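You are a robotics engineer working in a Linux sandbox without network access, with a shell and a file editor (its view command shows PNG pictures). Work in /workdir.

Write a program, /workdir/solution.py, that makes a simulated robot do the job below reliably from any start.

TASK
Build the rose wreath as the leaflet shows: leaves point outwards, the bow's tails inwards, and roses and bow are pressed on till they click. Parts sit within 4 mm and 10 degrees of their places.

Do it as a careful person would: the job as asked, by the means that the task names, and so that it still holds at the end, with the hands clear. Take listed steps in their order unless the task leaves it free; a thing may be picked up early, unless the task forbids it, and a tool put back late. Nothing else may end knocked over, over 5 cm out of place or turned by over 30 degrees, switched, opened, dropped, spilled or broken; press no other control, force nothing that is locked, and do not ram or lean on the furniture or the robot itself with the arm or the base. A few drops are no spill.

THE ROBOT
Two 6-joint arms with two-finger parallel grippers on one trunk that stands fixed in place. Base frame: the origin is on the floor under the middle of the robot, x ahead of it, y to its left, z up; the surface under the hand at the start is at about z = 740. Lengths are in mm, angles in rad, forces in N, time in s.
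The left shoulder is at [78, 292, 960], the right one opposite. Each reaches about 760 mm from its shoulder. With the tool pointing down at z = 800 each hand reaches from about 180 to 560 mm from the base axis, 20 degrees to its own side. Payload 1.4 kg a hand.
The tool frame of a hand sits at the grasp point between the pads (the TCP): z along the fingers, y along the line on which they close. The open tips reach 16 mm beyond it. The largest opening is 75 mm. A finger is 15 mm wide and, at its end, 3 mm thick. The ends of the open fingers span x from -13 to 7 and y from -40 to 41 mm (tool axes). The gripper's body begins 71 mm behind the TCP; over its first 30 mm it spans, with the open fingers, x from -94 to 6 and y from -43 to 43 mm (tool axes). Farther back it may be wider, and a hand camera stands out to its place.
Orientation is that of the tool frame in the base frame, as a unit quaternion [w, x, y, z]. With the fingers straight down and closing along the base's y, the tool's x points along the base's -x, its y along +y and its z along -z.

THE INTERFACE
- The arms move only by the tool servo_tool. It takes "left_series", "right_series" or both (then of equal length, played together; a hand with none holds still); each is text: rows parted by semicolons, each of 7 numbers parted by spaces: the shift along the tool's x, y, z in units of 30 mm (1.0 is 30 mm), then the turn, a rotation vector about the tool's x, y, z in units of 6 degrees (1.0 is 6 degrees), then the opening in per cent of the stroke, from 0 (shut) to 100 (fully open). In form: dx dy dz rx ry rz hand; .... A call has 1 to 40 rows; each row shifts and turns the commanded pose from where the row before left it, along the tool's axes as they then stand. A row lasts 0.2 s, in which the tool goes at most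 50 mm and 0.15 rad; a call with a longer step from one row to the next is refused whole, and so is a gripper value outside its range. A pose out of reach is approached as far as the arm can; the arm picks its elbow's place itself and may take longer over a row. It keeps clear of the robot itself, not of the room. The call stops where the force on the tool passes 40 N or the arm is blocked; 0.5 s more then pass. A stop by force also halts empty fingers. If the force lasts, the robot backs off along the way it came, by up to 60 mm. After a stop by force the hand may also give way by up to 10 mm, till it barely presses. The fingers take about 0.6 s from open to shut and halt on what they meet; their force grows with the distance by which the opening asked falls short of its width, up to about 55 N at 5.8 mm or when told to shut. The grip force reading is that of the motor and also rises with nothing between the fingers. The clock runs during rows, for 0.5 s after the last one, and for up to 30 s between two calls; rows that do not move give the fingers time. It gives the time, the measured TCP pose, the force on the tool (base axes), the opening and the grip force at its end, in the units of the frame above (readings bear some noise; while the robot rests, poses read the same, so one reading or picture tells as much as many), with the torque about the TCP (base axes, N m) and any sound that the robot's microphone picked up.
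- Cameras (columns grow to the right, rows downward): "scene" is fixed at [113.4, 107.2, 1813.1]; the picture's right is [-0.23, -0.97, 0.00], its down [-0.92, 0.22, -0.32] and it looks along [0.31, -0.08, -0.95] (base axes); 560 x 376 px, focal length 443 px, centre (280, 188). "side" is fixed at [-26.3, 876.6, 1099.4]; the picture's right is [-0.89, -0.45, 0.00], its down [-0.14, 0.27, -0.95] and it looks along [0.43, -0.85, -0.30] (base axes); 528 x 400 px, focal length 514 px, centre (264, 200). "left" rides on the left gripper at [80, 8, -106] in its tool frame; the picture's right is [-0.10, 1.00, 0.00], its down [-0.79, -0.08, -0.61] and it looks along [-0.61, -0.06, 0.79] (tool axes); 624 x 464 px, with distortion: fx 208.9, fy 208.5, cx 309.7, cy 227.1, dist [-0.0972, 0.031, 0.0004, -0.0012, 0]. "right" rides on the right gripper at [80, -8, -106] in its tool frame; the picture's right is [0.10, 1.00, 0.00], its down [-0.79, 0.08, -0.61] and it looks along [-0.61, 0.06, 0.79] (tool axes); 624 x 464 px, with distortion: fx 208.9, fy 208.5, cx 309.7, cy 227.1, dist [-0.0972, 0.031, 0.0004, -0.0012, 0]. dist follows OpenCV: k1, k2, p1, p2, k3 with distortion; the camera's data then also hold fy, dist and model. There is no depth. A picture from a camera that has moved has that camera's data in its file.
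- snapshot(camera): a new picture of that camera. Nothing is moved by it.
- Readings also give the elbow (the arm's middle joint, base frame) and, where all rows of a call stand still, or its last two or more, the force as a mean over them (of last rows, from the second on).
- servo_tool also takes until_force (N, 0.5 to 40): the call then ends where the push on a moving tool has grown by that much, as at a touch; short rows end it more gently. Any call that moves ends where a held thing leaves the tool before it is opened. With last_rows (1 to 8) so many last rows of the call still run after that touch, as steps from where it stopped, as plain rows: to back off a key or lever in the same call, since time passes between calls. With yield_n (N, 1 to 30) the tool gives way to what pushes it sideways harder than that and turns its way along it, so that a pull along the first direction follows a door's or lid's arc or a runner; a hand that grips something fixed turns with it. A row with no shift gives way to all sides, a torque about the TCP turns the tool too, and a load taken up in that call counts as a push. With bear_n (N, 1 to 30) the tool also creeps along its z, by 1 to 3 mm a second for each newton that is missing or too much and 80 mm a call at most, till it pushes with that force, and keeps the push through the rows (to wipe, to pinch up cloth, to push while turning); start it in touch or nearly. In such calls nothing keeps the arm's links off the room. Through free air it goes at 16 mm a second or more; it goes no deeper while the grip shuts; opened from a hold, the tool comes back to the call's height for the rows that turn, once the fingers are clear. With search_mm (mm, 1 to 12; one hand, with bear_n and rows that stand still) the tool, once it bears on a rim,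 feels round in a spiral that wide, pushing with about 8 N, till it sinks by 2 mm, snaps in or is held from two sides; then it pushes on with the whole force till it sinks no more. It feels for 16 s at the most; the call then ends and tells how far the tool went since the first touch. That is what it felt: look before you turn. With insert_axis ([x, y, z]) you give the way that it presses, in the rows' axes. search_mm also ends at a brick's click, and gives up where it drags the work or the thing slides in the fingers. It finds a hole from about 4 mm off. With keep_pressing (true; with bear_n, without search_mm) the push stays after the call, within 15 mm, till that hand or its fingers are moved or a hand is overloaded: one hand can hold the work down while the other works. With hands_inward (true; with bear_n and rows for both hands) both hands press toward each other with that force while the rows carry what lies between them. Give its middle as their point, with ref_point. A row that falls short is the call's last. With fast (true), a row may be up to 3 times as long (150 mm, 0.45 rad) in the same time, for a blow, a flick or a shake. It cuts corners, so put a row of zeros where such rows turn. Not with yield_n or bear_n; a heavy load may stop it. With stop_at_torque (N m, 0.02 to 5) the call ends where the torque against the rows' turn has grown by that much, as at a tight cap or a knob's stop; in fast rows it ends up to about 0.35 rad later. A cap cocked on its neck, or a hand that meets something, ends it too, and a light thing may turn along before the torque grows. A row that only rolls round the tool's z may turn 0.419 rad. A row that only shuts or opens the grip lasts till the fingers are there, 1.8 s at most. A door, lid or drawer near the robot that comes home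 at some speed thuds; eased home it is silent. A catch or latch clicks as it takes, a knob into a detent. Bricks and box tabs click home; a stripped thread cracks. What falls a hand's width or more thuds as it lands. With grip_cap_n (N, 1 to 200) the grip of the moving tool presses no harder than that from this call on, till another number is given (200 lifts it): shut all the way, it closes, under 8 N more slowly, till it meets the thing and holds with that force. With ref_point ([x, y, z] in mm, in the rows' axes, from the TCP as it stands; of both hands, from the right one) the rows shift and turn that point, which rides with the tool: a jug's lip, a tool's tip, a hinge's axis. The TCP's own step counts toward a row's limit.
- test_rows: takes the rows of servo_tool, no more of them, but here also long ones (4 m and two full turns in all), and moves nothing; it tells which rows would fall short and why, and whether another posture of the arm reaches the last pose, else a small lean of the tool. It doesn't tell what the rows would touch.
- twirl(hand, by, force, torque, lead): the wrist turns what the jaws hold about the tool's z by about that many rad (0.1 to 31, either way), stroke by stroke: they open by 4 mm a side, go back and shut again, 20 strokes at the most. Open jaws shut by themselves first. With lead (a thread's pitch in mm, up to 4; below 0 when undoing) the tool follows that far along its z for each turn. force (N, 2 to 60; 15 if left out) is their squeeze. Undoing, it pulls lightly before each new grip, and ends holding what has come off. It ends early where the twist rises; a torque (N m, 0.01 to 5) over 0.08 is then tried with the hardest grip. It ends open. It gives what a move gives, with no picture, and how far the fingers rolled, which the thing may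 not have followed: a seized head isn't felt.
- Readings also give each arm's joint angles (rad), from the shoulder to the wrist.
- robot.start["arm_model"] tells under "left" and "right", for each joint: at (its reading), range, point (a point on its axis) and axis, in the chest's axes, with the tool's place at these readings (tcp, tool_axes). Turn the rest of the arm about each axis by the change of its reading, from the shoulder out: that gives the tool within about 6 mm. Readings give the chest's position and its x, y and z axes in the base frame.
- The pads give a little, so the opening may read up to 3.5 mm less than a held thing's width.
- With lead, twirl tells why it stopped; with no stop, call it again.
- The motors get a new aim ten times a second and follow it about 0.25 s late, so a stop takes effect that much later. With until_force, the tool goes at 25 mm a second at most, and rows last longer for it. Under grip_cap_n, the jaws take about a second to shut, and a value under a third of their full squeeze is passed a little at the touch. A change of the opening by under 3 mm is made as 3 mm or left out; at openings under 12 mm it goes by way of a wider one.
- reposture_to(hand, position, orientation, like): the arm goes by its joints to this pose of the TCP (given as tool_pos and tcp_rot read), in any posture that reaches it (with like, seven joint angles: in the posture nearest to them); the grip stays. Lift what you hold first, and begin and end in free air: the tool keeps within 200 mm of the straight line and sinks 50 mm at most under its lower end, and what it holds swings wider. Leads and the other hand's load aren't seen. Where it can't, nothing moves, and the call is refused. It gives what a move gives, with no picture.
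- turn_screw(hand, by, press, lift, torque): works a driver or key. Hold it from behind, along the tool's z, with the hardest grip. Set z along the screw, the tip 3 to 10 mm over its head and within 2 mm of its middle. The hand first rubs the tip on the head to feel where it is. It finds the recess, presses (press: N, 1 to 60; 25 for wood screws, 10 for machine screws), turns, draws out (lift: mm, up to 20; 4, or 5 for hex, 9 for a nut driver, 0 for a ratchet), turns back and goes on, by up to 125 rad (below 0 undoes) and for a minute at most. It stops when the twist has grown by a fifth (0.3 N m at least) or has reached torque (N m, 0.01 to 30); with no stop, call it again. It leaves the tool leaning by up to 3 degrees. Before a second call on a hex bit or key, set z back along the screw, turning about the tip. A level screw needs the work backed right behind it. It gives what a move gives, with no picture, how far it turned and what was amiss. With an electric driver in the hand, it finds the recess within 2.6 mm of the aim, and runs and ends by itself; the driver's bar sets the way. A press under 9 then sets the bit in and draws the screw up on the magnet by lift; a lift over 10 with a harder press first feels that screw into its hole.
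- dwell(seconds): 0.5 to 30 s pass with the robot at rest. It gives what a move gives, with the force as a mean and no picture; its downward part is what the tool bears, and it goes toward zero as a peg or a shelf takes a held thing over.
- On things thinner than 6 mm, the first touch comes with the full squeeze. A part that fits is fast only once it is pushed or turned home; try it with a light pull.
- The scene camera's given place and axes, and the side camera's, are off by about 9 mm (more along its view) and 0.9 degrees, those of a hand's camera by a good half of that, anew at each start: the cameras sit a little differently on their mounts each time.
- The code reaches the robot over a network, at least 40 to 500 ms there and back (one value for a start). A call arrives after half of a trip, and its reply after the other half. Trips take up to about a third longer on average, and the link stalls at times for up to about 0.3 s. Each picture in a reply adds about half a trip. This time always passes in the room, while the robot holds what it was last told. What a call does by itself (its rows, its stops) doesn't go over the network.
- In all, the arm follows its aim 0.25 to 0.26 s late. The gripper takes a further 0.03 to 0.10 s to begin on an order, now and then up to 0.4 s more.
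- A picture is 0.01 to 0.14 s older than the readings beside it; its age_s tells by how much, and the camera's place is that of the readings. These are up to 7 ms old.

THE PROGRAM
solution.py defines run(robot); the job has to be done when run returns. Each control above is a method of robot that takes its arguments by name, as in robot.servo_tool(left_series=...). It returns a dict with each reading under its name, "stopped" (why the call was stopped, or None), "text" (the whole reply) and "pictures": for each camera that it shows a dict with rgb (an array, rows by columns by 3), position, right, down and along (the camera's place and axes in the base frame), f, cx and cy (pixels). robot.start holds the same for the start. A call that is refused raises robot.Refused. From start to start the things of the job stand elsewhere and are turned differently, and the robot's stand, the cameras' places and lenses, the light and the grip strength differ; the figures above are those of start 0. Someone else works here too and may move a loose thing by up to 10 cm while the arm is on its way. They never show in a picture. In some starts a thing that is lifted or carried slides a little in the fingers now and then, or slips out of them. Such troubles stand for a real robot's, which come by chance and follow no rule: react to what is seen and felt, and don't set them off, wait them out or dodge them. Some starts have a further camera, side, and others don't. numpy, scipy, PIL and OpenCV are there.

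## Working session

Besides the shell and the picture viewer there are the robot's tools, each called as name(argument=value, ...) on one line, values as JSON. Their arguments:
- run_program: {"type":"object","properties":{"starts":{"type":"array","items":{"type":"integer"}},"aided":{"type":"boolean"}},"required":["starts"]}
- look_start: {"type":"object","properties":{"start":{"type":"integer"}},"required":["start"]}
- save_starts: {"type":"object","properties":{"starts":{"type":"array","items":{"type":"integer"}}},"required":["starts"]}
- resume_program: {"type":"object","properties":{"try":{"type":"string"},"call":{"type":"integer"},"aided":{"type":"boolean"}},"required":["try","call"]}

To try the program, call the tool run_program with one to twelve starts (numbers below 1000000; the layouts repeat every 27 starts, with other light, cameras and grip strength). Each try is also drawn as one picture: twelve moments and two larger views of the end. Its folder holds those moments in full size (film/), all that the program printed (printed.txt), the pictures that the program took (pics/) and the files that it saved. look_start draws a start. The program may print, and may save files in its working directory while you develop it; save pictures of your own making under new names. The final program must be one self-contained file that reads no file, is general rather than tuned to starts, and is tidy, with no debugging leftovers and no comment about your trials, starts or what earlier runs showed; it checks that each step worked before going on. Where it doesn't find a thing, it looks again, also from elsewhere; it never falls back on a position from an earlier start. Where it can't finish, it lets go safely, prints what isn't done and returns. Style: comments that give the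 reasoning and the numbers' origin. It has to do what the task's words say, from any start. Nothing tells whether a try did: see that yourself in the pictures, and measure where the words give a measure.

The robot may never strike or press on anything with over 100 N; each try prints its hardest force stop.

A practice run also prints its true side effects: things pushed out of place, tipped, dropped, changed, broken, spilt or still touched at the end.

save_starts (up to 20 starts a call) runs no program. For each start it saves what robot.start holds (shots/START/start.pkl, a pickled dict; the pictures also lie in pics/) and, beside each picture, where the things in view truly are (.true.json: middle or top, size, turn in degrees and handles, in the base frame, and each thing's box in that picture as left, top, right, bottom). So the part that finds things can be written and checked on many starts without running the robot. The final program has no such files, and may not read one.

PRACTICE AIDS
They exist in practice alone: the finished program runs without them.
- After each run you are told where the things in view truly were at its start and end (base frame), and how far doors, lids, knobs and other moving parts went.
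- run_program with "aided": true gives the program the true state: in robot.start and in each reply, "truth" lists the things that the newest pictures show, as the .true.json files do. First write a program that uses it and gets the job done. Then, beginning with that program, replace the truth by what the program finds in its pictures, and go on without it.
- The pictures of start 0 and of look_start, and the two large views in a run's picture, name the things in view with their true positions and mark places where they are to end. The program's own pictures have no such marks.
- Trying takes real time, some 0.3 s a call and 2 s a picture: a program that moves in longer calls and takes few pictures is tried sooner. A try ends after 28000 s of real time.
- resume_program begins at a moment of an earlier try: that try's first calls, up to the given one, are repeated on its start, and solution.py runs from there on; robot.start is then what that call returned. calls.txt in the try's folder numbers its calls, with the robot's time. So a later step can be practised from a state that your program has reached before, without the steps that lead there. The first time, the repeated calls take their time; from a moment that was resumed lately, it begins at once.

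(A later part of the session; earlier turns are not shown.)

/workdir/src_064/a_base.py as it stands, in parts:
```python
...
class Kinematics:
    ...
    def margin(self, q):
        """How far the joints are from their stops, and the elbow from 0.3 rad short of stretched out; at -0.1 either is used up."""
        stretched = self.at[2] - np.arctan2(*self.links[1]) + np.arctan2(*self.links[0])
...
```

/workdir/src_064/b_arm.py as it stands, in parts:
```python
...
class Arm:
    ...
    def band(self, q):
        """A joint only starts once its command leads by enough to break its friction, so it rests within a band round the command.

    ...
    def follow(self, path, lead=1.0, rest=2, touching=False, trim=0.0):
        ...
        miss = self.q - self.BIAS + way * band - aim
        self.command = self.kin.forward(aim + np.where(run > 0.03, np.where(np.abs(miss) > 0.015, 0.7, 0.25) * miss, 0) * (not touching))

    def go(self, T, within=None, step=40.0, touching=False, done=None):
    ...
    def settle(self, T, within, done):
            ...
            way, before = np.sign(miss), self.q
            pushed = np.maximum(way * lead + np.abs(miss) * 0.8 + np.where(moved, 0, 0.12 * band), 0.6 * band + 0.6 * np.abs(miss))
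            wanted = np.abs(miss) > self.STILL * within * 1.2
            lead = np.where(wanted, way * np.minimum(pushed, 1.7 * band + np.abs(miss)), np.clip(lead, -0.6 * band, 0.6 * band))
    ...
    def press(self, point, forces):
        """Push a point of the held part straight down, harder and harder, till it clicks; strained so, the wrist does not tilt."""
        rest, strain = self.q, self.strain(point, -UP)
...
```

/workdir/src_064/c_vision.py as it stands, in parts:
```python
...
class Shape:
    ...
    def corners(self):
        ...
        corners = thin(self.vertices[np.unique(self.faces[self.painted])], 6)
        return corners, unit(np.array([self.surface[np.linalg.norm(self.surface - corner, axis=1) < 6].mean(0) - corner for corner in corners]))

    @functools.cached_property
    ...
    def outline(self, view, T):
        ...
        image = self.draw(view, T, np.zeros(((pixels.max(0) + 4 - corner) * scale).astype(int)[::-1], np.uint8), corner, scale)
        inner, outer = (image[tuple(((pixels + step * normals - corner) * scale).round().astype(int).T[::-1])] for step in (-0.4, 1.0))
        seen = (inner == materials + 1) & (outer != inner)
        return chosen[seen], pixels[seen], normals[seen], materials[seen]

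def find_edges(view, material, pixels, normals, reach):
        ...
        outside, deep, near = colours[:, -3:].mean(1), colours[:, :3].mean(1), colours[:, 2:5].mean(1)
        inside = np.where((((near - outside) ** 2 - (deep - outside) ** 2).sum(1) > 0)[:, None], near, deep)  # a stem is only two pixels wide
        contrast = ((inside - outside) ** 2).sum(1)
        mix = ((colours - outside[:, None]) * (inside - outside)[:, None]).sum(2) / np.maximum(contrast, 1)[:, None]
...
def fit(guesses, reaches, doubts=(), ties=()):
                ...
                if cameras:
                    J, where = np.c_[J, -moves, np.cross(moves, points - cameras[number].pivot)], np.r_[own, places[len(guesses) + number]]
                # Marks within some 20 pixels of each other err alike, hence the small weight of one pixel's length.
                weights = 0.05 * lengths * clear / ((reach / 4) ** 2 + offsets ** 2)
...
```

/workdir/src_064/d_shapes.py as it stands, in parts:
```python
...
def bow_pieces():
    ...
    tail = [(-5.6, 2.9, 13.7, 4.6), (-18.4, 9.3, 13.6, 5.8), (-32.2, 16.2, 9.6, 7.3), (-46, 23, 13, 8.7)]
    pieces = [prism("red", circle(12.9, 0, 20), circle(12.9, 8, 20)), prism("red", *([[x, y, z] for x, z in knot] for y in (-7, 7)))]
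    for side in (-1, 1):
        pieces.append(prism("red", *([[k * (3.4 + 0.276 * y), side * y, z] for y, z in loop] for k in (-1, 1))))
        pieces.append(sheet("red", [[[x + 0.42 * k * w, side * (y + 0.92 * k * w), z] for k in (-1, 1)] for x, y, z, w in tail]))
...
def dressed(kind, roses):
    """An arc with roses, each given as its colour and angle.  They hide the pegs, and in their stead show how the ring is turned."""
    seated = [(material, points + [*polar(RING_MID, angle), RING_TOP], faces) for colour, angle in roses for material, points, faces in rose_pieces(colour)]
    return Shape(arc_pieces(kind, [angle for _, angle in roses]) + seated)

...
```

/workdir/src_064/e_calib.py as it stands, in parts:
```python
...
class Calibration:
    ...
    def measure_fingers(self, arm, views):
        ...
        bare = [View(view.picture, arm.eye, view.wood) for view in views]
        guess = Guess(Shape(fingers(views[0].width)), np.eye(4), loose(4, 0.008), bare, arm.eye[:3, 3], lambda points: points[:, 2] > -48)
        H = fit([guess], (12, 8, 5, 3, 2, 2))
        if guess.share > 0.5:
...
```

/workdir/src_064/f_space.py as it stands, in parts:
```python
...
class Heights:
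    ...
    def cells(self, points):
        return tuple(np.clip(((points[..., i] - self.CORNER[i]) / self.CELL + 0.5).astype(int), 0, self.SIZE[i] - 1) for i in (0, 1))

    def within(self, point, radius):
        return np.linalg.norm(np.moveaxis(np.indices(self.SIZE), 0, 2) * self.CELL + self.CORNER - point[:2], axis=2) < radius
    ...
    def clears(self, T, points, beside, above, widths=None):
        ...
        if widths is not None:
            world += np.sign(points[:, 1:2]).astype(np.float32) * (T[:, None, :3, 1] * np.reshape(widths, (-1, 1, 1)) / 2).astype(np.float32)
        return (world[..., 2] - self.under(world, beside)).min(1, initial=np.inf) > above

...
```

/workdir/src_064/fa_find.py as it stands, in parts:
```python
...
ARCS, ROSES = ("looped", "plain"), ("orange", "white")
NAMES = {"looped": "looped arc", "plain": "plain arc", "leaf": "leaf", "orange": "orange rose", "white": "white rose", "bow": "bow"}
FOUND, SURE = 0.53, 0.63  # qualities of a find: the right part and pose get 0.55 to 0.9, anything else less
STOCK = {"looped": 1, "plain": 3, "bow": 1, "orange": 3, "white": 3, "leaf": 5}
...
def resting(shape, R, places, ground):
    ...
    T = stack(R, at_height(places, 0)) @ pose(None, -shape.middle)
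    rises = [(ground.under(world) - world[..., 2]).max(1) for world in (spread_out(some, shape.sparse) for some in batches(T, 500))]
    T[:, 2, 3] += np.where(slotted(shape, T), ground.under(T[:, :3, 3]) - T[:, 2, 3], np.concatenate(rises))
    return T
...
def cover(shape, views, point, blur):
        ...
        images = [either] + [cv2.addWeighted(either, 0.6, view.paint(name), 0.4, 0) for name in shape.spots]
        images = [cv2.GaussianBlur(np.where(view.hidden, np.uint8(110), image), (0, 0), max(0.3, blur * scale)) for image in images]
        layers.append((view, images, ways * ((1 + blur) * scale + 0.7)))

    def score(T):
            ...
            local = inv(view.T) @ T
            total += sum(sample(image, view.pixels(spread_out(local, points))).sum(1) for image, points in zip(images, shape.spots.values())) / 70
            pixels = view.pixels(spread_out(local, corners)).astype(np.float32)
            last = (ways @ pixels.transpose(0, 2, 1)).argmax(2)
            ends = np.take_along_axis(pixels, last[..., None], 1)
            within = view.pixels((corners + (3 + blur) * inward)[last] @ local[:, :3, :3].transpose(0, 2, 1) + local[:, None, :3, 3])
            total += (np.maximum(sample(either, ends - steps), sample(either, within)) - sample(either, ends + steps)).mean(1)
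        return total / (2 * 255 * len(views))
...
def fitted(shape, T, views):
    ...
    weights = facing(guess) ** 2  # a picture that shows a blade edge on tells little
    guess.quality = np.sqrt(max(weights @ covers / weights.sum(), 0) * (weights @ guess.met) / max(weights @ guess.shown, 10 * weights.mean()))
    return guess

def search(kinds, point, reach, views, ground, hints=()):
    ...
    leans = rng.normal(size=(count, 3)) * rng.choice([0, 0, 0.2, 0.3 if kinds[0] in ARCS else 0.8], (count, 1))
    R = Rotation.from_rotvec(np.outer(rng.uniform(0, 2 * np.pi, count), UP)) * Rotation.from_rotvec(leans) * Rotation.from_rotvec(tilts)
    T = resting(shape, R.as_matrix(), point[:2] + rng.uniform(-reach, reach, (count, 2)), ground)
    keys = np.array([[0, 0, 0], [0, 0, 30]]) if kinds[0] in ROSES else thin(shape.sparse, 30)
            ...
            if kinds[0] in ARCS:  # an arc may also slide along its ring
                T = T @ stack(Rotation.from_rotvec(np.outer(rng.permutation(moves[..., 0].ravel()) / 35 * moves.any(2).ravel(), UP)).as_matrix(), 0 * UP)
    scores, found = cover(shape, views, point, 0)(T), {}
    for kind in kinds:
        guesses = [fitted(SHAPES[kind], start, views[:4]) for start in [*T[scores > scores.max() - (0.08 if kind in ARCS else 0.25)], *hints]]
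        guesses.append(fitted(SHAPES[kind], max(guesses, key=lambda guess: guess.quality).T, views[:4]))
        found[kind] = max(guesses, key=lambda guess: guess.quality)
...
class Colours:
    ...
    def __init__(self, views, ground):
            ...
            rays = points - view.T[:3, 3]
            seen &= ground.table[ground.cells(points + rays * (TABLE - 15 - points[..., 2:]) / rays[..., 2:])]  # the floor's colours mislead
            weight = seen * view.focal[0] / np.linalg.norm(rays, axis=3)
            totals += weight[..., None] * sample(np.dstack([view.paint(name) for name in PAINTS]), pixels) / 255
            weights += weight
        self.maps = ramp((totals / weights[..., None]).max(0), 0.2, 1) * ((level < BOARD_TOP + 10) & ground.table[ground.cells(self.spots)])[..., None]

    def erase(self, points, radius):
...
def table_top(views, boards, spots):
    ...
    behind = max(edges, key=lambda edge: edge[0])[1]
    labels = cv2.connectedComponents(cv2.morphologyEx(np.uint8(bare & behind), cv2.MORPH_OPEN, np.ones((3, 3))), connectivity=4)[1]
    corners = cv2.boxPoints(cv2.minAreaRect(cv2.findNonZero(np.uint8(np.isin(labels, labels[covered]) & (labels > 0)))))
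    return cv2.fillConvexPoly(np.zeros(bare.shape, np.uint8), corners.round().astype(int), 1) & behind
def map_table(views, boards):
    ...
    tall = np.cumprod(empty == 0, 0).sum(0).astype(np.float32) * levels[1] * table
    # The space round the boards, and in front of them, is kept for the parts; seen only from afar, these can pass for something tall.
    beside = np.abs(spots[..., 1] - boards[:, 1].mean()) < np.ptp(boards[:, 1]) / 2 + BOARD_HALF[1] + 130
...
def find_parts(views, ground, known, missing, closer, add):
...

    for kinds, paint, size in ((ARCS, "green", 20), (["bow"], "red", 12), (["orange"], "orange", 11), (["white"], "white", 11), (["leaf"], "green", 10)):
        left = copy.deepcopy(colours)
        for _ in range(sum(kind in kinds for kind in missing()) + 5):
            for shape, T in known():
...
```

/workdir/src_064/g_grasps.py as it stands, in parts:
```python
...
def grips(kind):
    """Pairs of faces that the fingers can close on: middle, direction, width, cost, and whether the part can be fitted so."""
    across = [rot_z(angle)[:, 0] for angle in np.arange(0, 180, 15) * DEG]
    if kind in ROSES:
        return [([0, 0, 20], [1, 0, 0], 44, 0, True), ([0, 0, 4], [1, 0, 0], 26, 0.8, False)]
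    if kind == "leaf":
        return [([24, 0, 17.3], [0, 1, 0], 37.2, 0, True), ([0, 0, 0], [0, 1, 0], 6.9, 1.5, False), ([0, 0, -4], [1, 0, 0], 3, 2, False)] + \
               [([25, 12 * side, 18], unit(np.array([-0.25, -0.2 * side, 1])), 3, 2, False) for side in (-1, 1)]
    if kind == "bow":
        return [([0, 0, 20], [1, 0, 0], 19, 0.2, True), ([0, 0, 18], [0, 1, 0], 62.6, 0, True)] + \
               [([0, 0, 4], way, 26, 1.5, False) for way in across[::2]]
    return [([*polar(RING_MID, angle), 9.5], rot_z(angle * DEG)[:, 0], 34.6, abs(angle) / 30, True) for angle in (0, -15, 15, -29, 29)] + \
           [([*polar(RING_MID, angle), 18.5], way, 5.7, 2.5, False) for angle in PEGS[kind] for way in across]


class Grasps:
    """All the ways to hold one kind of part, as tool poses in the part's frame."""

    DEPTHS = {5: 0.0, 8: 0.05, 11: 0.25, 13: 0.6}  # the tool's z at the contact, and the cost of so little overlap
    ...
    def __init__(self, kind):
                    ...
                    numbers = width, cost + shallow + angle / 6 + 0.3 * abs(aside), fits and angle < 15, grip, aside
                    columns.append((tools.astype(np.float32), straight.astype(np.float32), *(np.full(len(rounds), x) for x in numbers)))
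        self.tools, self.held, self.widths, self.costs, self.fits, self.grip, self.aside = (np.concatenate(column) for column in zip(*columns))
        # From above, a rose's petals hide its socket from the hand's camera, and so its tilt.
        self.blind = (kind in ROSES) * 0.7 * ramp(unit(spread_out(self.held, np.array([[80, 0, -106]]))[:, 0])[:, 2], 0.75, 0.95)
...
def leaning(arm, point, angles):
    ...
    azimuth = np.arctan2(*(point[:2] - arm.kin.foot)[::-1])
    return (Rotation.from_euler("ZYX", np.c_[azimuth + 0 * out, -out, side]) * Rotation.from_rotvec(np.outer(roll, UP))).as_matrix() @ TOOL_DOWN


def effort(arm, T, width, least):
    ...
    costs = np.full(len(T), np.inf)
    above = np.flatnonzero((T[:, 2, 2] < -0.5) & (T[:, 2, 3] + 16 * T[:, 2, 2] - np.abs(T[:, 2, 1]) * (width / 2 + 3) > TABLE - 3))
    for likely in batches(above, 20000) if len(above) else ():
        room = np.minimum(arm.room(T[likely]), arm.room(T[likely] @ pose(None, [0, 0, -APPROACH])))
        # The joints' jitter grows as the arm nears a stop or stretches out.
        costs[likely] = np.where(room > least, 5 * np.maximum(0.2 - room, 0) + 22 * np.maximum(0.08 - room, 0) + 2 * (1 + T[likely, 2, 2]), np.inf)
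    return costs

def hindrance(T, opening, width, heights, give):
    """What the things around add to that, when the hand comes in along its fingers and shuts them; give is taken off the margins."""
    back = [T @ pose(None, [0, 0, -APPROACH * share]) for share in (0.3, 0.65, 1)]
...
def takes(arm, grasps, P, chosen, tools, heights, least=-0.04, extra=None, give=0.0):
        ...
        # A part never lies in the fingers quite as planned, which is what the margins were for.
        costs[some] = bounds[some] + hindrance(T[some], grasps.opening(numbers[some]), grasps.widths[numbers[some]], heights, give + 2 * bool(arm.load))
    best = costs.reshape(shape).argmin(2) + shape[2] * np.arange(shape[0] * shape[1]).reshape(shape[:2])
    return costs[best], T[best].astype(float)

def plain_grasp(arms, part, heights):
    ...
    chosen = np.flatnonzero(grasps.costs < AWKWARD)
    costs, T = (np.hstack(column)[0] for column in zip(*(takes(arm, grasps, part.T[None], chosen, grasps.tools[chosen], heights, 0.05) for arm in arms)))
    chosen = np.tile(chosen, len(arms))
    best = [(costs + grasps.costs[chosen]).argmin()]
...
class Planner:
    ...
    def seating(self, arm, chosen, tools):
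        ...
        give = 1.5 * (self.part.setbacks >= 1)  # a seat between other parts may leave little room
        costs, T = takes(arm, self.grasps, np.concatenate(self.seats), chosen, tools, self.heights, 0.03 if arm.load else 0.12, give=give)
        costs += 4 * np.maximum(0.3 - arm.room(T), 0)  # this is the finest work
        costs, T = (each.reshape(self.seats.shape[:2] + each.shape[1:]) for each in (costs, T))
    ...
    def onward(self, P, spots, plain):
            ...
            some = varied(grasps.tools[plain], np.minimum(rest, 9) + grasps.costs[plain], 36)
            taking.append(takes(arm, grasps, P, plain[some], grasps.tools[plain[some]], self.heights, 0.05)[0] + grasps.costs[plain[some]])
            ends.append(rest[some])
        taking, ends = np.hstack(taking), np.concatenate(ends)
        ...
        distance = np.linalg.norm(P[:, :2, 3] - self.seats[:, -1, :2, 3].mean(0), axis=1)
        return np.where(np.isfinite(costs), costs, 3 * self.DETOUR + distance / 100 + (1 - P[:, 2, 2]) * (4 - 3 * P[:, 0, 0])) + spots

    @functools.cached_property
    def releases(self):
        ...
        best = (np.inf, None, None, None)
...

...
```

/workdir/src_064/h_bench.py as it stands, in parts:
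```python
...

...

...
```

```bash
cd /workdir && cat > tmp/e.py <<'EOF'
from ed import *
# ---- a
sub('a','''"""How far the joints are from their stops, and the elbow from 0.3 rad short of stretched out; at -0.1 either is used up."""''',
 '''"""How far the joints are from their stops, and the elbow from 0.3 rad short of straight; -0.1 means no room left."""''')
# ---- b
sub('b','''"""A joint only starts once its command leads by enough to break its friction, so it rests within a band round the command.''',
 '''"""A joint only starts once its command leads by enough to break its friction, so it rests in a band round the command.''')
sub('b','''        self.command = self.kin.forward(aim + np.where(run > 0.03, np.where(np.abs(miss) > 0.015, 0.7, 0.25) * miss, 0) * (not touching))
''','''        belief = np.where(np.abs(miss) > 0.015, 0.7, 0.25) * (run > 0.03) * (not touching)
        self.command = self.kin.forward(aim + belief * miss)
''')
sub('b','''            pushed = np.maximum(way * lead + np.abs(miss) * 0.8 + np.where(moved, 0, 0.12 * band), 0.6 * band + 0.6 * np.abs(miss))
''','''            pushed = way * lead + np.abs(miss) * 0.8 + np.where(moved, 0, 0.12 * band)
            pushed = np.maximum(pushed, 0.6 * band + 0.6 * np.abs(miss))
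''')
sub('b','''"""Push a point of the held part straight down, harder and harder, till it clicks; strained so, the wrist does not tilt."""''',
 '''"""Push a point of the held part straight down, ever harder, till it clicks; strained so, the wrist does not tilt."""''')
# ---- c
sub('c','''        return corners, unit(np.array([self.surface[np.linalg.norm(self.surface - corner, axis=1) < 6].mean(0) - corner for corner in corners]))
''','''        within = [self.surface[np.linalg.norm(self.surface - corner, axis=1) < 6].mean(0) for corner in corners]
        return corners, unit(within - corners)
''')
sub('c','''        inner, outer = (image[tuple(((pixels + step * normals - corner) * scale).round().astype(int).T[::-1])] for step in (-0.4, 1.0))
''','''        inner, outer = (image[tuple(((pixels + step * normals - corner) * scale).round().astype(int).T[::-1])]
                        for step in (-0.4, 1.0))
''')
sub('c','''        inside = np.where((((near - outside) ** 2 - (deep - outside) ** 2).sum(1) > 0)[:, None], near, deep)  # a stem is only two pixels wide
''','''        narrow = ((near - outside) ** 2 - (deep - outside) ** 2).sum(1) > 0  # a stem is only two pixels wide
        inside = np.where(narrow[:, None], near, deep)
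''')
sub('c','''                    J, where = np.c_[J, -moves, np.cross(moves, points - cameras[number].pivot)], np.r_[own, places[len(guesses) + number]]
''','''                    J = np.c_[J, -moves, np.cross(moves, points - cameras[number].pivot)]
                    where = np.r_[own, places[len(guesses) + number]]
''')
# ---- d
sub('d','''    pieces = [prism("red", circle(12.9, 0, 20), circle(12.9, 8, 20)), prism("red", *([[x, y, z] for x, z in knot] for y in (-7, 7)))]
''','''    pieces = [prism("red", circle(12.9, 0, 20), circle(12.9, 8, 20)),
              prism("red", *([[x, y, z] for x, z in knot] for y in (-7, 7)))]
''')
sub('d','''"""An arc with roses, each given as its colour and angle.  They hide the pegs, and in their stead show how the ring is turned."""''',
 '''"""An arc with roses, each given as its colour and angle.  They hide the pegs, and show the ring's turn in their stead."""''')
sub('d','''faces) for colour, angle in roses for material, points, faces in rose_pieces(colour)]''','''faces)
              for colour, angle in roses for material, points, faces in rose_pieces(colour)]''')
# ---- e
sub('e','''        guess = Guess(Shape(fingers(views[0].width)), np.eye(4), loose(4, 0.008), bare, arm.eye[:3, 3], lambda points: points[:, 2] > -48)
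''','''        shape = Shape(fingers(views[0].width))
        guess = Guess(shape, np.eye(4), loose(4, 0.008), bare, arm.eye[:3, 3], lambda points: points[:, 2] > -48)
''')
# ---- f
sub('f','''        return tuple(np.clip(((points[..., i] - self.CORNER[i]) / self.CELL + 0.5).astype(int), 0, self.SIZE[i] - 1) for i in (0, 1))
''','''        return tuple(np.clip(((points[..., i] - self.CORNER[i]) / self.CELL + 0.5).astype(int), 0, self.SIZE[i] - 1)
                     for i in (0, 1))
''')
sub('f','''            world += np.sign(points[:, 1:2]).astype(np.float32) * (T[:, None, :3, 1] * np.reshape(widths, (-1, 1, 1)) / 2).astype(np.float32)
''','''            aside = T[:, None, :3, 1] * np.reshape(widths, (-1, 1, 1)) / 2
            world += np.sign(points[:, 1:2]).astype(np.float32) * aside.astype(np.float32)
''')
# ---- fa
sub('fa','''"leaf": "leaf", "orange": "orange rose", "white": "white rose", "bow": "bow"}''','''"leaf": "leaf",
         "orange": "orange rose", "white": "white rose", "bow": "bow"}''')
sub('fa','''    rises = [(ground.under(world) - world[..., 2]).max(1) for world in (spread_out(some, shape.sparse) for some in batches(T, 500))]
''','''    worlds = (spread_out(some, shape.sparse) for some in batches(T, 500))
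    rises = [(ground.under(world) - world[..., 2]).max(1) for world in worlds]
''')
sub('fa','''        images = [cv2.GaussianBlur(np.where(view.hidden, np.uint8(110), image), (0, 0), max(0.3, blur * scale)) for image in images]
''','''        images = [np.where(view.hidden, np.uint8(110), image) for image in images]
        images = [cv2.GaussianBlur(image, (0, 0), max(0.3, blur * scale)) for image in images]
''')
sub('fa','''.sum(1) for image, points in zip(images, shape.spots.values())) / 70''','''.sum(1)
                         for image, points in zip(images, shape.spots.values())) / 70''')
sub('fa','''            within = view.pixels((corners + (3 + blur) * inward)[last] @ local[:, :3, :3].transpose(0, 2, 1) + local[:, None, :3, 3])
''','''            inner = (corners + (3 + blur) * inward)[last]
            within = view.pixels(inner @ local[:, :3, :3].transpose(0, 2, 1) + local[:, None, :3, 3])
''')
sub('fa','''    guess.quality = np.sqrt(max(weights @ covers / weights.sum(), 0) * (weights @ guess.met) / max(weights @ guess.shown, 10 * weights.mean()))
''','''    by_edges = (weights @ guess.met) / max(weights @ guess.shown, 10 * weights.mean())
    guess.quality = np.sqrt(max(weights @ covers / weights.sum(), 0) * by_edges)
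''')
sub('fa','''    R = Rotation.from_rotvec(np.outer(rng.uniform(0, 2 * np.pi, count), UP)) * Rotation.from_rotvec(leans) * Rotation.from_rotvec(tilts)
''','''    headings = np.outer(rng.uniform(0, 2 * np.pi, count), UP)
    R = Rotation.from_rotvec(headings) * Rotation.from_rotvec(leans) * Rotation.from_rotvec(tilts)
''')
sub('fa','''                T = T @ stack(Rotation.from_rotvec(np.outer(rng.permutation(moves[..., 0].ravel()) / 35 * moves.any(2).ravel(), UP)).as_matrix(), 0 * UP)
''','''                slides = rng.permutation(moves[..., 0].ravel()) / 35 * moves.any(2).ravel()
                T = T @ stack(Rotation.from_rotvec(np.outer(slides, UP)).as_matrix(), 0 * UP)
''')
sub('fa','''        guesses = [fitted(SHAPES[kind], start, views[:4]) for start in [*T[scores > scores.max() - (0.08 if kind in ARCS else 0.25)], *hints]]
''','''        likely = T[scores > scores.max() - (0.08 if kind in ARCS else 0.25)]
        guesses = [fitted(SHAPES[kind], start, views[:4]) for start in [*likely, *hints]]
''')
sub('fa','''            seen &= ground.table[ground.cells(points + rays * (TABLE - 15 - points[..., 2:]) / rays[..., 2:])]  # the floor's colours mislead
''','''            beyond = points + rays * (TABLE - 15 - points[..., 2:]) / rays[..., 2:]
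            seen &= ground.table[ground.cells(beyond)]  # the floor's colours mislead
''')
sub('fa','''        self.maps = ramp((totals / weights[..., None]).max(0), 0.2, 1) * ((level < BOARD_TOP + 10) & ground.table[ground.cells(self.spots)])[..., None]
''','''        low = (level < BOARD_TOP + 10) & ground.table[ground.cells(self.spots)]
        self.maps = ramp((totals / weights[..., None]).max(0), 0.2, 1) * low[..., None]
''')
sub('fa','''    labels = cv2.connectedComponents(cv2.morphologyEx(np.uint8(bare & behind), cv2.MORPH_OPEN, np.ones((3, 3))), connectivity=4)[1]
''','''    patches = cv2.morphologyEx(np.uint8(bare & behind), cv2.MORPH_OPEN, np.ones((3, 3)))
    labels = cv2.connectedComponents(patches, connectivity=4)[1]
''')
sub('fa','''# The space round the boards, and in front of them, is kept for the parts; seen only from afar, these can pass for something tall.''',
 '''# The space round and in front of the boards is kept for the parts; seen only from afar, these can pass for something tall.''')
sub('fa','''    for kinds, paint, size in ((ARCS, "green", 20), (["bow"], "red", 12), (["orange"], "orange", 11), (["white"], "white", 11), (["leaf"], "green", 10)):
''','''    for kinds, paint, size in ((ARCS, "green", 20), (["bow"], "red", 12), (["orange"], "orange", 11), (["white"], "white", 11),
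                               (["leaf"], "green", 10)):
''')
# ---- g
swap('g','''    across = [rot_z(angle)[:, 0]''','''class Grasps:''','''    across = [rot_z(angle)[:, 0] for angle in np.arange(0, 180, 15) * DEG]
    if kind in ROSES:  # by the flower or the socket
        return [([0, 0, 20], [1, 0, 0], 44, 0, True), ([0, 0, 4], [1, 0, 0], 26, 0.8, False)]
    if kind == "leaf":  # across both blades, by the collar, by the tab or by one blade
        blades = [([25, 12 * side, 18], unit(np.array([-0.25, -0.2 * side, 1])), 3, 2, False) for side in (-1, 1)]
        return [([24, 0, 17.3], [0, 1, 0], 37.2, 0, True), ([0, 0, 0], [0, 1, 0], 6.9, 1.5, False),
                ([0, 0, -4], [1, 0, 0], 3, 2, False), *blades]
    if kind == "bow":  # by the knot, across both loops or by the socket
        socket = [([0, 0, 4], way, 26, 1.5, False) for way in across[::2]]
        return [([0, 0, 20], [1, 0, 0], 19, 0.2, True), ([0, 0, 18], [0, 1, 0], 62.6, 0, True), *socket]
    body = [([*polar(RING_MID, angle), 9.5], rot_z(angle * DEG)[:, 0], 34.6, abs(angle) / 30, True)
            for angle in (0, -15, 15, -29, 29)]
    return body + [([*polar(RING_MID, angle), 18.5], way, 5.7, 2.5, False) for angle in PEGS[kind] for way in across]


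''')
sub('g','''                    columns.append((tools.astype(np.float32), straight.astype(np.float32), *(np.full(len(rounds), x) for x in numbers)))
        self.tools, self.held, self.widths, self.costs, self.fits, self.grip, self.aside = (np.concatenate(column) for column in zip(*columns))
''','''                    columns.append((*np.float32([tools, straight]), *(np.full(len(rounds), x) for x in numbers)))
        self.tools, self.held, self.widths, self.costs, self.fits, self.grip, self.aside = map(np.concatenate, zip(*columns))
''')
sub('g','''    return (Rotation.from_euler("ZYX", np.c_[azimuth + 0 * out, -out, side]) * Rotation.from_rotvec(np.outer(roll, UP))).as_matrix() @ TOOL_DOWN
''','''    R = Rotation.from_euler("ZYX", np.c_[azimuth + 0 * out, -out, side]) * Rotation.from_rotvec(np.outer(roll, UP))
    return R.as_matrix() @ TOOL_DOWN
''')
sub('g','''    above = np.flatnonzero((T[:, 2, 2] < -0.5) & (T[:, 2, 3] + 16 * T[:, 2, 2] - np.abs(T[:, 2, 1]) * (width / 2 + 3) > TABLE - 3))
''','''    lowest_tip = T[:, 2, 3] + 16 * T[:, 2, 2] - np.abs(T[:, 2, 1]) * (width / 2 + 3)
    above = np.flatnonzero((T[:, 2, 2] < -0.5) & (lowest_tip > TABLE - 3))
''')
sub('g','''        costs[likely] = np.where(room > least, 5 * np.maximum(0.2 - room, 0) + 22 * np.maximum(0.08 - room, 0) + 2 * (1 + T[likely, 2, 2]), np.inf)
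''','''        cramped = 5 * np.maximum(0.2 - room, 0) + 22 * np.maximum(0.08 - room, 0)
        costs[likely] = np.where(room > least, cramped + 2 * (1 + T[likely, 2, 2]), np.inf)
''')
sub('g','''"""What the things around add to that, when the hand comes in along its fingers and shuts them; give is taken off the margins."""''',
 '''"""What the things around add to that, when the hand comes in along its fingers and shuts them; give cuts the margins."""''')
sub('g','''        costs[some] = bounds[some] + hindrance(T[some], grasps.opening(numbers[some]), grasps.widths[numbers[some]], heights, give + 2 * bool(arm.load))
''','''        costs[some] = bounds[some] + hindrance(T[some], grasps.opening(numbers[some]), grasps.widths[numbers[some]],
                                               heights, give + 2 * bool(arm.load))
''')
sub('g','''    costs, T = (np.hstack(column)[0] for column in zip(*(takes(arm, grasps, part.T[None], chosen, grasps.tools[chosen], heights, 0.05) for arm in arms)))
''','''    options = [takes(arm, grasps, part.T[None], chosen, grasps.tools[chosen], heights, 0.05) for arm in arms]
    costs, T = (np.hstack(column)[0] for column in zip(*options))
''')
sub('g','''        costs, T = takes(arm, self.grasps, np.concatenate(self.seats), chosen, tools, self.heights, 0.03 if arm.load else 0.12, give=give)
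''','''        least = 0.03 if arm.load else 0.12
        costs, T = takes(arm, self.grasps, np.concatenate(self.seats), chosen, tools, self.heights, least, give=give)
''')
sub('g','''            taking.append(takes(arm, grasps, P, plain[some], grasps.tools[plain[some]], self.heights, 0.05)[0] + grasps.costs[plain[some]])
''','''            chosen = plain[some]
            taking.append(takes(arm, grasps, P, chosen, grasps.tools[chosen], self.heights, 0.05)[0] + grasps.costs[chosen])
''')
sub('g','''        return np.where(np.isfinite(costs), costs, 3 * self.DETOUR + distance / 100 + (1 - P[:, 2, 2]) * (4 - 3 * P[:, 0, 0])) + spots
''','''        guessed = 3 * self.DETOUR + distance / 100 + (1 - P[:, 2, 2]) * (4 - 3 * P[:, 0, 0])
        return np.where(np.isfinite(costs), costs, guessed) + spots
''')
sub('g','''            if kind == "leaf" and len(tilts) > 1 and tilt == tilts[0]:  # it easily falls on its side, but over its tips only from 68 degrees on
''','''            if kind == "leaf" and len(tilts) > 1 and tilt == tilts[0]:
                # It easily falls on its side, but over its tips only from 68 degrees on.
''')
sub('g','''"""The cheapest end for any of some grasps: the cost, the grasp's place in the list, the tool's pose and the seat's number."""''',
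 '''"""The cheapest end for any of some grasps: its cost, the grasp's place in the list, the tool's pose and the seat."""''')
sub('g','''            some = varied(tools, spent, 36)
            costs, T = takes(arm, self.grasps, self.releases[0], chosen[some], tools[some], self.heights, -0.03 if arm.load else 0.03, self.releases[1][:, None] + spent[some])
''','''            (P, later), some, least = self.releases, varied(tools, spent, 36), -0.03 if arm.load else 0.03
            costs, T = takes(arm, self.grasps, P, chosen[some], tools[some], self.heights, least, later[:, None] + spent[some])
''')
sub('g','''"""The arm, the grasp and the tool's pose at the part for the cheapest whole move; awkward grasps are only tried in need."""''',
 '''"""The arm, the grasp and the tool's pose at the part for the cheapest whole move; awkward grasps come last."""''')
sub('g','''                spent = costs + grasps.costs[chosen] + 1.5 * np.array([(arm.side, grasps.grip[i]) in self.part.failed for i in chosen])
''','''                failed = np.array([(arm.side, grip) in self.part.failed for grip in grasps.grip[chosen]])
                spent = costs + grasps.costs[chosen] + 1.5 * failed
''')
sub('g','''            costs = np.minimum(costs, (takes(arm, grasps, P, plain, grasps.tools[plain], heights, 0.02)[0] + grasps.costs[plain]).min(1) + 1.5 * uneven)
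        # It must not run into anything higher than what it rests on; within 50 mm of the table's edge, it must move away from that.
''','''            taking = takes(arm, grasps, P, plain, grasps.tools[plain], heights, 0.02)[0] + grasps.costs[plain]
            costs = np.minimum(costs, taking.min(1) + 1.5 * uneven)
        # It must not run into anything higher than what it rests on.
''')
sub('g','''        edge = Heights(0 * heights.top, heights.table).room(np.vstack([part.middle, ends]), 0)
        return np.where(edge[1:] > min(edge[0] + 4, 50), costs + 15 * (heights.under(spread_out(moves, points)) > level + 2).mean(1), np.inf)
''','''        costs = costs + 15 * (heights.under(spread_out(moves, points)) > level + 2).mean(1)
        # Within 50 mm of the table's edge, it must move away from that.
        edge = Heights(0 * heights.top, heights.table).room(np.vstack([part.middle, ends]), 0)
        return np.where(edge[1:] > min(edge[0] + 4, 50), costs, np.inf)
''')
sub('g','''"""The best push with shut fingers, for a part that is hard to take: its cost, the arm, the tool's first pose and its move."""''',
 '''"""The best push with shut fingers at a part that is hard to take: its cost, the arm, the tool's pose and its move."""''')
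sub('g','''        outlooks = np.mean([self.outlooks(stage) for stage in stages], 0)
''','''        outlooks = np.mean([self.outlooks(stage) for stage in stages], 0)
        bottom = apply(part.T, part.shape.sparse)[:, 2].min()
''')
sub('g''','''.max(1) - apply(part.T, part.shape.sparse)[:, 2].min()''','''.max(1) - bottom''')
# ---- h
sub('h','''                if arm.room(across).min() > least and free.all() and (not arm.load or heights.clears(across @ arm.hold, arm.load.shape.sparse, 14, 8).all()):
                    legs = [(start, first, line(start, first, 25)), (first, last, across[2::2]), (last, goal, line(last, goal, 25))]
                    legs = [arm.posture(leg) for A, B, leg in legs if gap(A, B)[0] + 100 * gap(A, B)[1] > 1]
                    berth = balls and min(30, apart(arm_balls(arm, arm.q), balls) - 12)
                    if not balls or all(apart(arm_balls(arm, q), balls) > berth for leg in legs for q in leg):
                        return legs
''','''                if not (arm.room(across).min() > least and free.all()):
                    continue
                if arm.load and not heights.clears(across @ arm.hold, arm.load.shape.sparse, 14, 8).all():
                    continue
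                legs = [(start, first, line(start, first, 25)), (first, last, across[2::2]), (last, goal, line(last, goal, 25))]
                legs = [arm.posture(leg) for A, B, leg in legs if gap(A, B)[0] + 100 * gap(A, B)[1] > 1]
                berth = balls and min(30, apart(arm_balls(arm, arm.q), balls) - 12)
                if not balls or all(apart(arm_balls(arm, q), balls) > berth for leg in legs for q in leg):
                    return legs
''')
sub('h','''        options = [line(arm.tool, shifted(arm.tool, 45.0 * way), 15) for way in grid([-2, -1, 0, 1, 2], [-2, -1, 0, 1, 2], [1, 2])]
''','''        options = [line(arm.tool, shifted(arm.tool, 45.0 * way), 15) for way in grid(range(-2, 3), range(-2, 3), [1, 2])]
''')
sub('h','''        costs = wish(unit(eyes - target)) + np.linalg.norm(eyes - target, axis=1) / 250 + 0.08 * np.abs(postures - arm.q).max(1) + 4 * hidden
''','''        costs = wish(unit(eyes - target)) + np.linalg.norm(eyes - target, axis=1) / 250
        costs += 0.08 * np.abs(postures - arm.q).max(1) + 4 * hidden
''')
sub('h','''        heights = self.airspace()
        for arm in arms:
            other = self.other(arm)
            for T in itertools.islice(self.viewpoints(arm, np.reshape(targets, (-1, 3)), distances, wish, heights, ahead), 0, 24, 4):
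''','''        heights, targets = self.airspace(), np.reshape(targets, (-1, 3))
        for arm in arms:
            other = self.other(arm)
            for T in itertools.islice(self.viewpoints(arm, targets, distances, wish, heights, ahead), 0, 24, 4):
''')
sub('h','''        second = max((find_board(scene, (280, low), (620, high), turns) for low, high in sides if low < high), key=lambda found: found[0])[1]
''','''        others = [find_board(scene, (280, low), (620, high), turns) for low, high in sides if low < high]
        second = max(others, key=lambda found: found[0])[1]
''')
sub('h','''        points = np.vstack([apply(lying(place, BOARD_TOP), at_height(grid(*[np.arange(-100, 101, 8)] * 2), 0)) for place in boards])
''','''        square = at_height(grid(*[np.arange(-100, 101, 8)] * 2), 0)
        points = np.vstack([apply(lying(place, BOARD_TOP), square) for place in boards])
''')
sub('h','''        find_parts(views, self.ground, self.things, self.missing, self.close_views, lambda kind, T: self.parts.append(Part(kind, T)))
''','''        find_parts(views, self.ground, self.things, self.missing, self.close_views,
                   lambda kind, T: self.parts.append(Part(kind, T)))
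''')
sub('h','''                    views.append(self.snap(self.stand(point, lambda ways: 3 - 3 * ways[:, 2], [self.nearest_arm(point)], (270, 330)), learn=True))
''','''                    arm = self.stand(point, lambda ways: 3 - 3 * ways[:, 2], [self.nearest_arm(point)], (270, 330))
                    views.append(self.snap(arm, learn=True))
''')
# ---- i
sub('i','''        views = [view.behind(bench.around(middle, part, *arcs.values(), *(seat.part for seat in roses), radius=240)) for view in views]
        ring = [(dressed(arc.kind, tuple((seat.kind, seat.degrees) for seat in roses if seat.quarter == quarter)), arc.T) for quarter, arc in arcs.items()]
''','''        beside = bench.around(middle, part, *arcs.values(), *(seat.part for seat in roses), radius=240)
        views = [view.behind(beside) for view in views]
        ring = [(dressed(arc.kind, tuple((seat.kind, seat.degrees) for seat in roses if seat.quarter == quarter)), arc.T)
                for quarter, arc in arcs.items()]
''')
sub('i','''        share = sum(guess.met.sum() for guess in guesses[1:]) / max(sum(guess.shown.sum() for guess in guesses[1:]), 10) if arcs else 1
''','''        met, shown = sum(guess.met.sum() for guess in guesses[1:]), sum(guess.shown.sum() for guess in guesses[1:])
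        share = met / max(shown, 10) if arcs else 1
''')
# ---- j
sub('j','''            return 2.5 * ((ways @ own) ** 2 + np.abs(ways[:, 2] - 0.5) + 2 * np.mean([screened(ways, point, screens) for point in watched], 0))
''','''            hidden = np.mean([screened(ways, point, screens) for point in watched], 0)
            return 2.5 * ((ways @ own) ** 2 + np.abs(ways[:, 2] - 0.5) + 2 * hidden)
''')
sub('j','''        with contextlib.suppress(Trouble):  # one camera will do if it must
            self.witness = bench.stand(np.vstack([seated + 8 * UP, seated + 28 * UP]), wish, [bench.other(arm)], (215, 255, 290, 330, 390), ahead)
''','''        targets = np.vstack([seated + 8 * UP, seated + 28 * UP])
        with contextlib.suppress(Trouble):  # one camera will do if it must
            self.witness = bench.stand(targets, wish, [bench.other(arm)], (215, 255, 290, 330, 390), ahead)
''')
sub('j','''        ends = {way: (neighbours[way].T @ JOINTS[-way] if way in neighbours else place @ JOINTS[way])[:3, 3] + heights[way] * UP for way in JOINTS}
''','''        joints = {way: neighbours[way].T @ JOINTS[-way] if way in neighbours else place @ JOINTS[way] for way in JOINTS}
        ends = {way: joints[way][:3, 3] + heights[way] * UP for way in JOINTS}
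''')
sub('j','''            arm.follow(arm.posture(path) + np.outer(ramp(np.arange(1, len(path) + 1) / len(path), onset, onset + 0.5), strain), touching=True)
''','''            shares = ramp(np.arange(1, len(path) + 1) / len(path), onset, onset + 0.5)
            arm.follow(arm.posture(path) + np.outer(shares, strain), touching=True)
''')
# ---- k
sub('k','''        seats = [seat for seat in self.wreath.seats if seat.kind == part.kind and not seat.part]
        step = next(seats for seats in self.wreath.steps.values() if any(seat.kind == part.kind and not seat.part for seat in seats))
''','''        seats = [seat for seat in self.wreath.seats if seat.kind == part.kind and not seat.part]
        step = next(step for step in self.wreath.steps.values() if any(seat in step for seat in seats))
''')
sub('k','''        costs = np.where(room > min(size + 4, 40), ramp(room, size + 35, size) + np.linalg.norm(places - middle[:2], axis=1) / 400, np.inf)
''','''        costs = ramp(room, size + 35, size) + np.linalg.norm(places - middle[:2], axis=1) / 400
        costs[room <= min(size + 4, 40)] = np.inf
''')
sub('k','''        T = shifted(T, -3.5 * UP * (self.bench.ground.under(apply(T, [0, 0, 16]) + np.outer(np.linspace(0, 1, 12), move), 8) < TABLE + 1).all())
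''','''        track = apply(T, [0, 0, 16]) + np.outer(np.linspace(0, 1, 12), move)
        if (self.bench.ground.under(track, 8) < TABLE + 1).all():
            T = shifted(T, -3.5 * UP)
''')
sub('k','''"""Draw a leaf out of a thing's slot.  It leans there as far as it can, so it is set upright first: jammed, it would lift the thing."""''',
 '''"""Draw a leaf out of a thing's slot.

        It leans there as far as it can, so it is set upright first: jammed, it would lift the thing."""''')
sub('k','''        parts = [part for part in parts if part.kind != kind and self.in_the_way(part)] or [part for part in parts if part.kind == kind]
''','''        hindering = [part for part in parts if part.kind != kind and self.in_the_way(part)]
        parts = hindering or [part for part in parts if part.kind == kind]
''')
sub('k','''        part = self.part = min(parts, key=lambda part: (part is not self.obstacle, part.setbacks // 2, part is not self.part, not self.in_the_way(part),
                                                        -np.linalg.norm(part.middle - wreath.frame[:3, 3])))
''','''        part = self.part = min(parts, key=lambda part: (
            part is not self.obstacle, part.setbacks // 2, part is not self.part, not self.in_the_way(part),
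            -np.linalg.norm(part.middle - wreath.frame[:3, 3])))
''')
sub('k','''# A part easily slips from an awkward grasp.  So room is made for a plain one, or else it is pushed to where there is room.''',
 '''# A part easily slips from an awkward grasp.  So room is made for a plain one, or it is pushed to where there is room.''')
sub('k','''"""Make sure of a seat.  A part that is not seen in it from any side is taken again, unless it has clicked on or carries others."""''',
 '''"""Make sure of a seat.

        A part that is not seen in it from any side is taken again, unless it has clicked on or carries others."""''')
sub('k','''        if wreath.confirm(seat, part, views) or any(wreath.confirm(seat, part, self.bench.close_views(part.middle, count)) for count in (2, 3)):
            return
''','''        if wreath.confirm(seat, part, views):
            return
        if any(wreath.confirm(seat, part, self.bench.close_views(part.middle, count)) for count in (2, 3)):
            return
''')
sub('k','''"""The joints' play lets the ring shear, which takes the last arc up to 4 mm aside; tells whether that had to be put right.''',
 '''"""The joints' play lets the ring shear, which takes the last arc up to 4 mm aside; tells whether that was put right.''')
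sub('k','''            arm.go(shifted(T, -1.2 * aside * wreath.frame[:3, 1]), 0.7, step=1, touching=True)  # a fifth is lost in the rose's play
''','''            # A fifth of the way is lost in the rose's play.
            arm.go(shifted(T, -1.2 * aside * wreath.frame[:3, 1]), 0.7, step=1, touching=True)
''')
EOF
./r.sh tmp/e.py && python3 final.py && python3 tmp/dead.py
```

```text
2837 lines, longest 130
long lines 0 0 126
['__init__', '__init__', '__init__', '__init__', 'score', '__init__', '__init__']
```

```bash
cd /workdir && cat check.py t_.py; cat exps/dev.py; cat exps/x.py; cat verd.py; ls runs | tail -14; ls runs/064_start159 | head -30
```

```text
# check.py RUN... : found parts vs truth, and the planner's first cost for each loose part
from seen import *
import truth,time,re
def last_state(run):
    return state(run,max(int(re.findall(r'\d+',os.path.basename(f))[0]) for f in glob.glob(f'/workdir/runs/{run}/state*.pkl')))
def first_state(run):
    return state(run,min(int(re.findall(r'\d+',os.path.basename(f))[0]) for f in glob.glob(f'/workdir/runs/{run}/state*.pkl')))
def cal_views(run,b,count=19):
    snaps=[int(l.split()[0]) for l in open(f'/workdir/runs/{run}/calls.txt') if 'snapshot' in l]
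    files=sorted(glob.glob(f'/workdir/runs/{run}/pics/*.png'),key=lambda f:int(os.path.basename(f).split('_')[0]))[-len(snaps):]
    bench=b.bench; views=[View(picture(run,snaps[0]),bench.scene_pose,*bench.tints['scene'])]
    for c,f in list(zip(snaps,files))[1:count]:
        p=picture(run,c); arm=bench.arms['right' in f]; v=View(p,None,*bench.tints[arm.side]); v.arm,v.width=arm,75
        v.q=arm.kin.inverse(camera_pose(p)@inv(arm.mount))
        v.slack=next((s[2] for s in bench.calibration.sights if np.abs(s[1]-v.q).max()<1e-3),np.zeros(6))
        bench.calibration.place(v); views.append(v)
    return views
def remapped(run):
    b=first_state(run)
    if run<'050':
        b.bench.ground=map_table(cal_views(run,b,19 if run>'049' else 17),b.bench.calibration.boards)
        for arm in b.bench.arms:
            under=b.bench.ground.within(arm.parking[:3,3],200); b.bench.ground.top[under]=np.minimum(b.bench.ground.top,np.maximum(Heights().top,arm.parking[2,3]-60))[under]
    b.wreath=Wreath(b.bench); b.wreath.choose_site(); return b
if __name__=='__main__':
  for run in sys.argv[1:]:
    b=remapped(run); s=int(run.split('start')[1])%27; tr=[t for t in truth.things(s) if re.search('arc|leaf s|rose|bow',t['name'])]
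    out=[]
    for t in tr:
        p=min(b.bench.parts,key=lambda p:np.linalg.norm(p.middle[:2]-t['centre'][:2]))
        if np.linalg.norm(p.middle[:2]-t['centre'][:2])>25: out.append('MISSED %s %s T%d'%(t['name'],t['centre'],t['tilt']))
        elif abs(tilt_of(p.T)/DEG-t['tilt'])>12: out.append('TILT %s %s %d/%d'%(p.kind,t['centre'],tilt_of(p.T)/DEG,t['tilt']))
    for p in b.bench.parts:
        cost,arm,g,T=b.planner(p,True)[1].plan()
        if cost>5.5: out.append('%s(%d,%d)T%d=%.1f'%(p.kind,*p.middle[:2],tilt_of(p.T)/DEG,cost)+('' if arm is None else ' g%d/%.1f r%.2f'%(grasps_of(p.kind).grip[g],grasps_of(p.kind).costs[g],arm.room(T))))
    print(run,b.wreath.site[:2,3].round(),'; '.join(out),flush=True)
from why import *
import time
def show(run,n,xy):
    b=state(run,n) if n else last_state(run); p=min([p for p in b.bench.parts if not p.seat],key=lambda p:np.linalg.norm(p.middle[:2]-xy))
    for a in b.bench.arms: a.load=None
    b.obstacle=None
    ways,pl=b.planner(p,True); t=time.time(); arm,g,T=pl.plan(); cost=pl.cost; G=pl.grasps; more=''
    if arm:
        c,_,U,seat=pl.deliver(arm,np.array([g]),G.held[[g]],np.zeros(1)); P=U@inv(G.held[g].astype(float)); more='%s g%d/%.1f lean %.0f -> %s %s yaw %.0f tilt %.0f'%(arm.side,G.grip[g],G.costs[g],180-tilt_of(T)/DEG,seat,P[:3,3].round(),heading_of(P)/DEG,tilt_of(P)/DEG)
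    print(run,n,p.kind,p.middle.round(),'T%.0f yaw %.0f'%(tilt_of(p.T)/DEG,heading_of(p.T)/DEG),'seats',sorted({w[0].quarter for w in ways}),'spots',len(pl.spots),'%.1f (%.1fs)'%(cost,time.time()-t),more or why(b,p))
    return b,p,pl
if __name__=='__main__':
    for a in (('051_start7',1021,[556,-234]),('051_start7',1049,[556,-234]),('051_start7',1164,[378,-49]),('051_start7',1280,[688,-129]),('051_start5',0,[577,-96]),('051_start4',0,[735,-133])): show(*a)
import pickle,time,os,json,traceback,resource
np.set_printoptions(precision=1,suppress=True,linewidth=250)
class Counted:
    def __init__(s,r,n=0): s.r,s.n,s.start,s.Refused,s.truth=r,n,r.start,r.Refused,r.start.get('truth')
    def __getattr__(s,name):
        f=getattr(s.r,name)
        def g(**k):
            s.n+=1; r=f(**k)
            if r.get('truth'): s.truth=r['truth']
            odd=[l for l in r['text'].split('\n') if l and not re.match(r'clock|chest|stops so far|.* joints allow a turn|(left|right)_(tool_pos|tcp_rot|ft_force|ft_torque|width|grip_force|joint angles|elbow|mean force):',l)]
            if odd and name!='snapshot': say('  !!',str(odd)[:300])
            return r
        return g
ROBOT=None
def say(*a):
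    with open('log.txt','a') as f: print('%4d'%ROBOT.n,*a,file=f)
def note(b,view,reply): view.picture['call']=ROBOT.n; view.picture['cam']=view.arm.side
def mark(views,tag,*items):
    with open('marks.pkl','ab') as f:
        for v in views:
            if 'call' in v.picture: pickle.dump(dict(call=v.picture['call'],cam=v.picture['cam'],T=v.T,hidden=cv2.imencode('.png',v.hidden)[1],wood=v.wood,board=v.board,tag=tag,items=[i for i in items if i[0]]),f)
class Pk(pickle.Pickler):
    def persistent_id(s,o):
        if o is ROBOT: return 'robot'
        if isinstance(o,Shape): return 'S'+next(k for k in SHAPES if SHAPES[k] is o)
        if isinstance(o,type) and o.__module__==__name__: return 'C'+o.__name__
class Un(pickle.Unpickler):
    def persistent_load(s,p): return ROBOT if p=='robot' else SHAPES[p[1:]] if p[0]=='S' else globals()[p[1:]]
def checkpoint(b):
    import gzip
    b.bench.ground.grown={}
    with gzip.open('state%d.pkl'%ROBOT.n,'wb',1) as f: Pk(f).dump(b)
    say('--- cpu %.0f real %.0f mem %d'%(time.process_time(),time.time()-T0,resource.getrusage(0).ru_maxrss/1024))
def restore(path):
    import gzip
    b=Un(gzip.open(path,'rb')).load()
    for p in b.bench.parts: p.__dict__.setdefault('stops',[]); p.__dict__.setdefault('fumbles',0)
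    b.bench.__dict__.setdefault('lost',{}); b.__dict__.setdefault('slides',0)
    for a in b.bench.arms:
        b.bench.ground.top[:54]=888
        if a.load: grasps_of(a.load.kind).opening(np.array([a.grasp]))
    return b
T0=time.time(); RESUME=None; STOP=None
def run(robot):
    global ROBOT
    cv2.setNumThreads(1)
    ROBOT=Counted(robot,RESUME[1] if RESUME else 0)
    try:
        if RESUME: b=restore('/workdir/runs/%s/state%d.pkl'%RESUME)
        else: b=Builder(ROBOT); b.survey(); say('missing',b.bench.missing())
        if STOP:
            adv=Builder.advance; Builder.advance=lambda s:not STOP(s) and adv(s)
        with contextlib.suppress(Trouble): b.build(); checkpoint(b)
        if not STOP: b.finish(); judge(b)
    except SystemExit: pass
    except Exception: print(traceback.format_exc()[-300:]); say(traceback.format_exc())
def verdict(things):
    """dev: judge the true end state; things = (name, centre, yaw)"""
    get=lambda n:[(np.array(c,float),y) for m,c,y in things if n in m]
    lo,pl,le,ro,bo=get('looped'),get('plain'),get('leaf'),get('rose'),get('bow'); bad=[]
    if [len(x) for x in (lo,pl,le,ro,bo)]!=[1,3,5,6,1]: return 'counts %s'%[len(x) for x in (lo,pl,le,ro,bo)]
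    h=lo[0][1]+90; c=lo[0][0][:2]-polar(86.7,h,-1.3); worst=[0,0]
    arcs={0:(c,h)}
    def near(name,items,p,z,yaw):
        q,y=min(items,key=lambda i:np.linalg.norm(i[0][:2]-p)); d=np.linalg.norm(q-np.r_[p,z]); a=0 if yaw is None else abs(wrap((y-yaw)*DEG))/DEG
        worst[0]=max(worst[0],d); worst[1]=max(worst[1],a)
        if d>3.5 or a>8 or abs(q[2]-z)>1.1: bad.append('%s %.1f/%.0f z%+.0f'%(name,d,a,q[2]-z))
        return q,y
    for k in (1,2,3):
        q,y=near('arc%d'%k,pl,c+polar(69.8,h+90*k,-1.3),751,h+90*k-90); arcs[k]=(q[:2]-polar(69.8,y+90,-1.3),y+90)
    for k,a in ((0,-28.2),(0,28.2),(1,0),(2,0),(3,0)): near('leaf%d'%k,le,arcs[k][0]+polar(109.2,arcs[k][1]+a),759,arcs[k][1]+a)
    for k in (1,2,3):
        for a in (-23.1,23.1): near('rose%d'%k,ro,arcs[k][0]+polar(80,arcs[k][1]+a),770,None)
    near('bow',bo,c+polar(62,h),769,h-90)
    return ('BAD '+', '.join(bad[:5])+' (%d)'%len(bad)) if bad else 'GOOD %.1f mm %.0f deg'%tuple(worst)
FORCED=[]
def shear(robot):
    """dev: the true sideways offset of the last arc, from the looped arc's two leaves"""
    try:
        robot.snapshot(camera='scene'); get=lambda n:[np.array(t['centre'][:2],float) for t in robot.truth if n in t['name']]
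        lo=get('looped')[0]; near=lambda n,k,s=1:sorted(get(n),key=lambda p:s*np.linalg.norm(p-lo))[:k]
        a,b=near('leaf s',2); y=unit(a-b); far=near('plain',1,-1)[0]
        y*=np.sign(np.cross(np.r_[lo-far,0],np.r_[y,0])[2]); yaw=[t['yaw'] for t in robot.truth if 'looped' in t['name']][0]
        return 'true by leaves %.1f by yaw %.1f'%((far-lo)@y-2.6,(far-lo)@polar(1,yaw+180)-2.6)
    except Exception as e: return repr(e)
def judge(b):
    if ROBOT.truth:
        ROBOT.snapshot(camera='scene'); v=verdict([(t['name'],t['centre'],t['yaw']) for t in ROBOT.truth if re.search('arc|leaf s|wreath rose|bow',t['name'])]); say('VERDICT',v); print(v)
_cp=checkpoint
def checkpoint(b):
    _cp(b)
    if ROBOT.n>2400: print('cut off'); raise Trouble('dev limit')
import sys,re
from lib import *
exec(open('/workdir/exps/dev.py').read())
for line in sys.stdin:
    t=[(n,[float(x) for x in c.split(',')],float(y)) for n,c,y in re.findall(r'([a-z ]+) middle \[([^\]]*)\], turned (\S+) deg',line)]
    if t: print(verdict(t))
063_start148
063_start150
064_start151
064_start152
064_start153
064_start154
064_start155
064_start157
064_start158
064_start159
064_start166
064_start174
064_start175
064_start177
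calls.txt
film
film.png
log.txt
marks.pkl
pics
printed.txt
solution.py
state1013.pkl
state102.pkl
state1034.pkl
state1062.pkl
state1075.pkl
state109.pkl
state1123.pkl
state1159.pkl
state1166.pkl
state1177.pkl
state1203.pkl
state1241.pkl
state1264.pkl
state127.pkl
state143.pkl
state166.pkl
state199.pkl
state214.pkl
state246.pkl
state279.pkl
state319.pkl
state361.pkl
```

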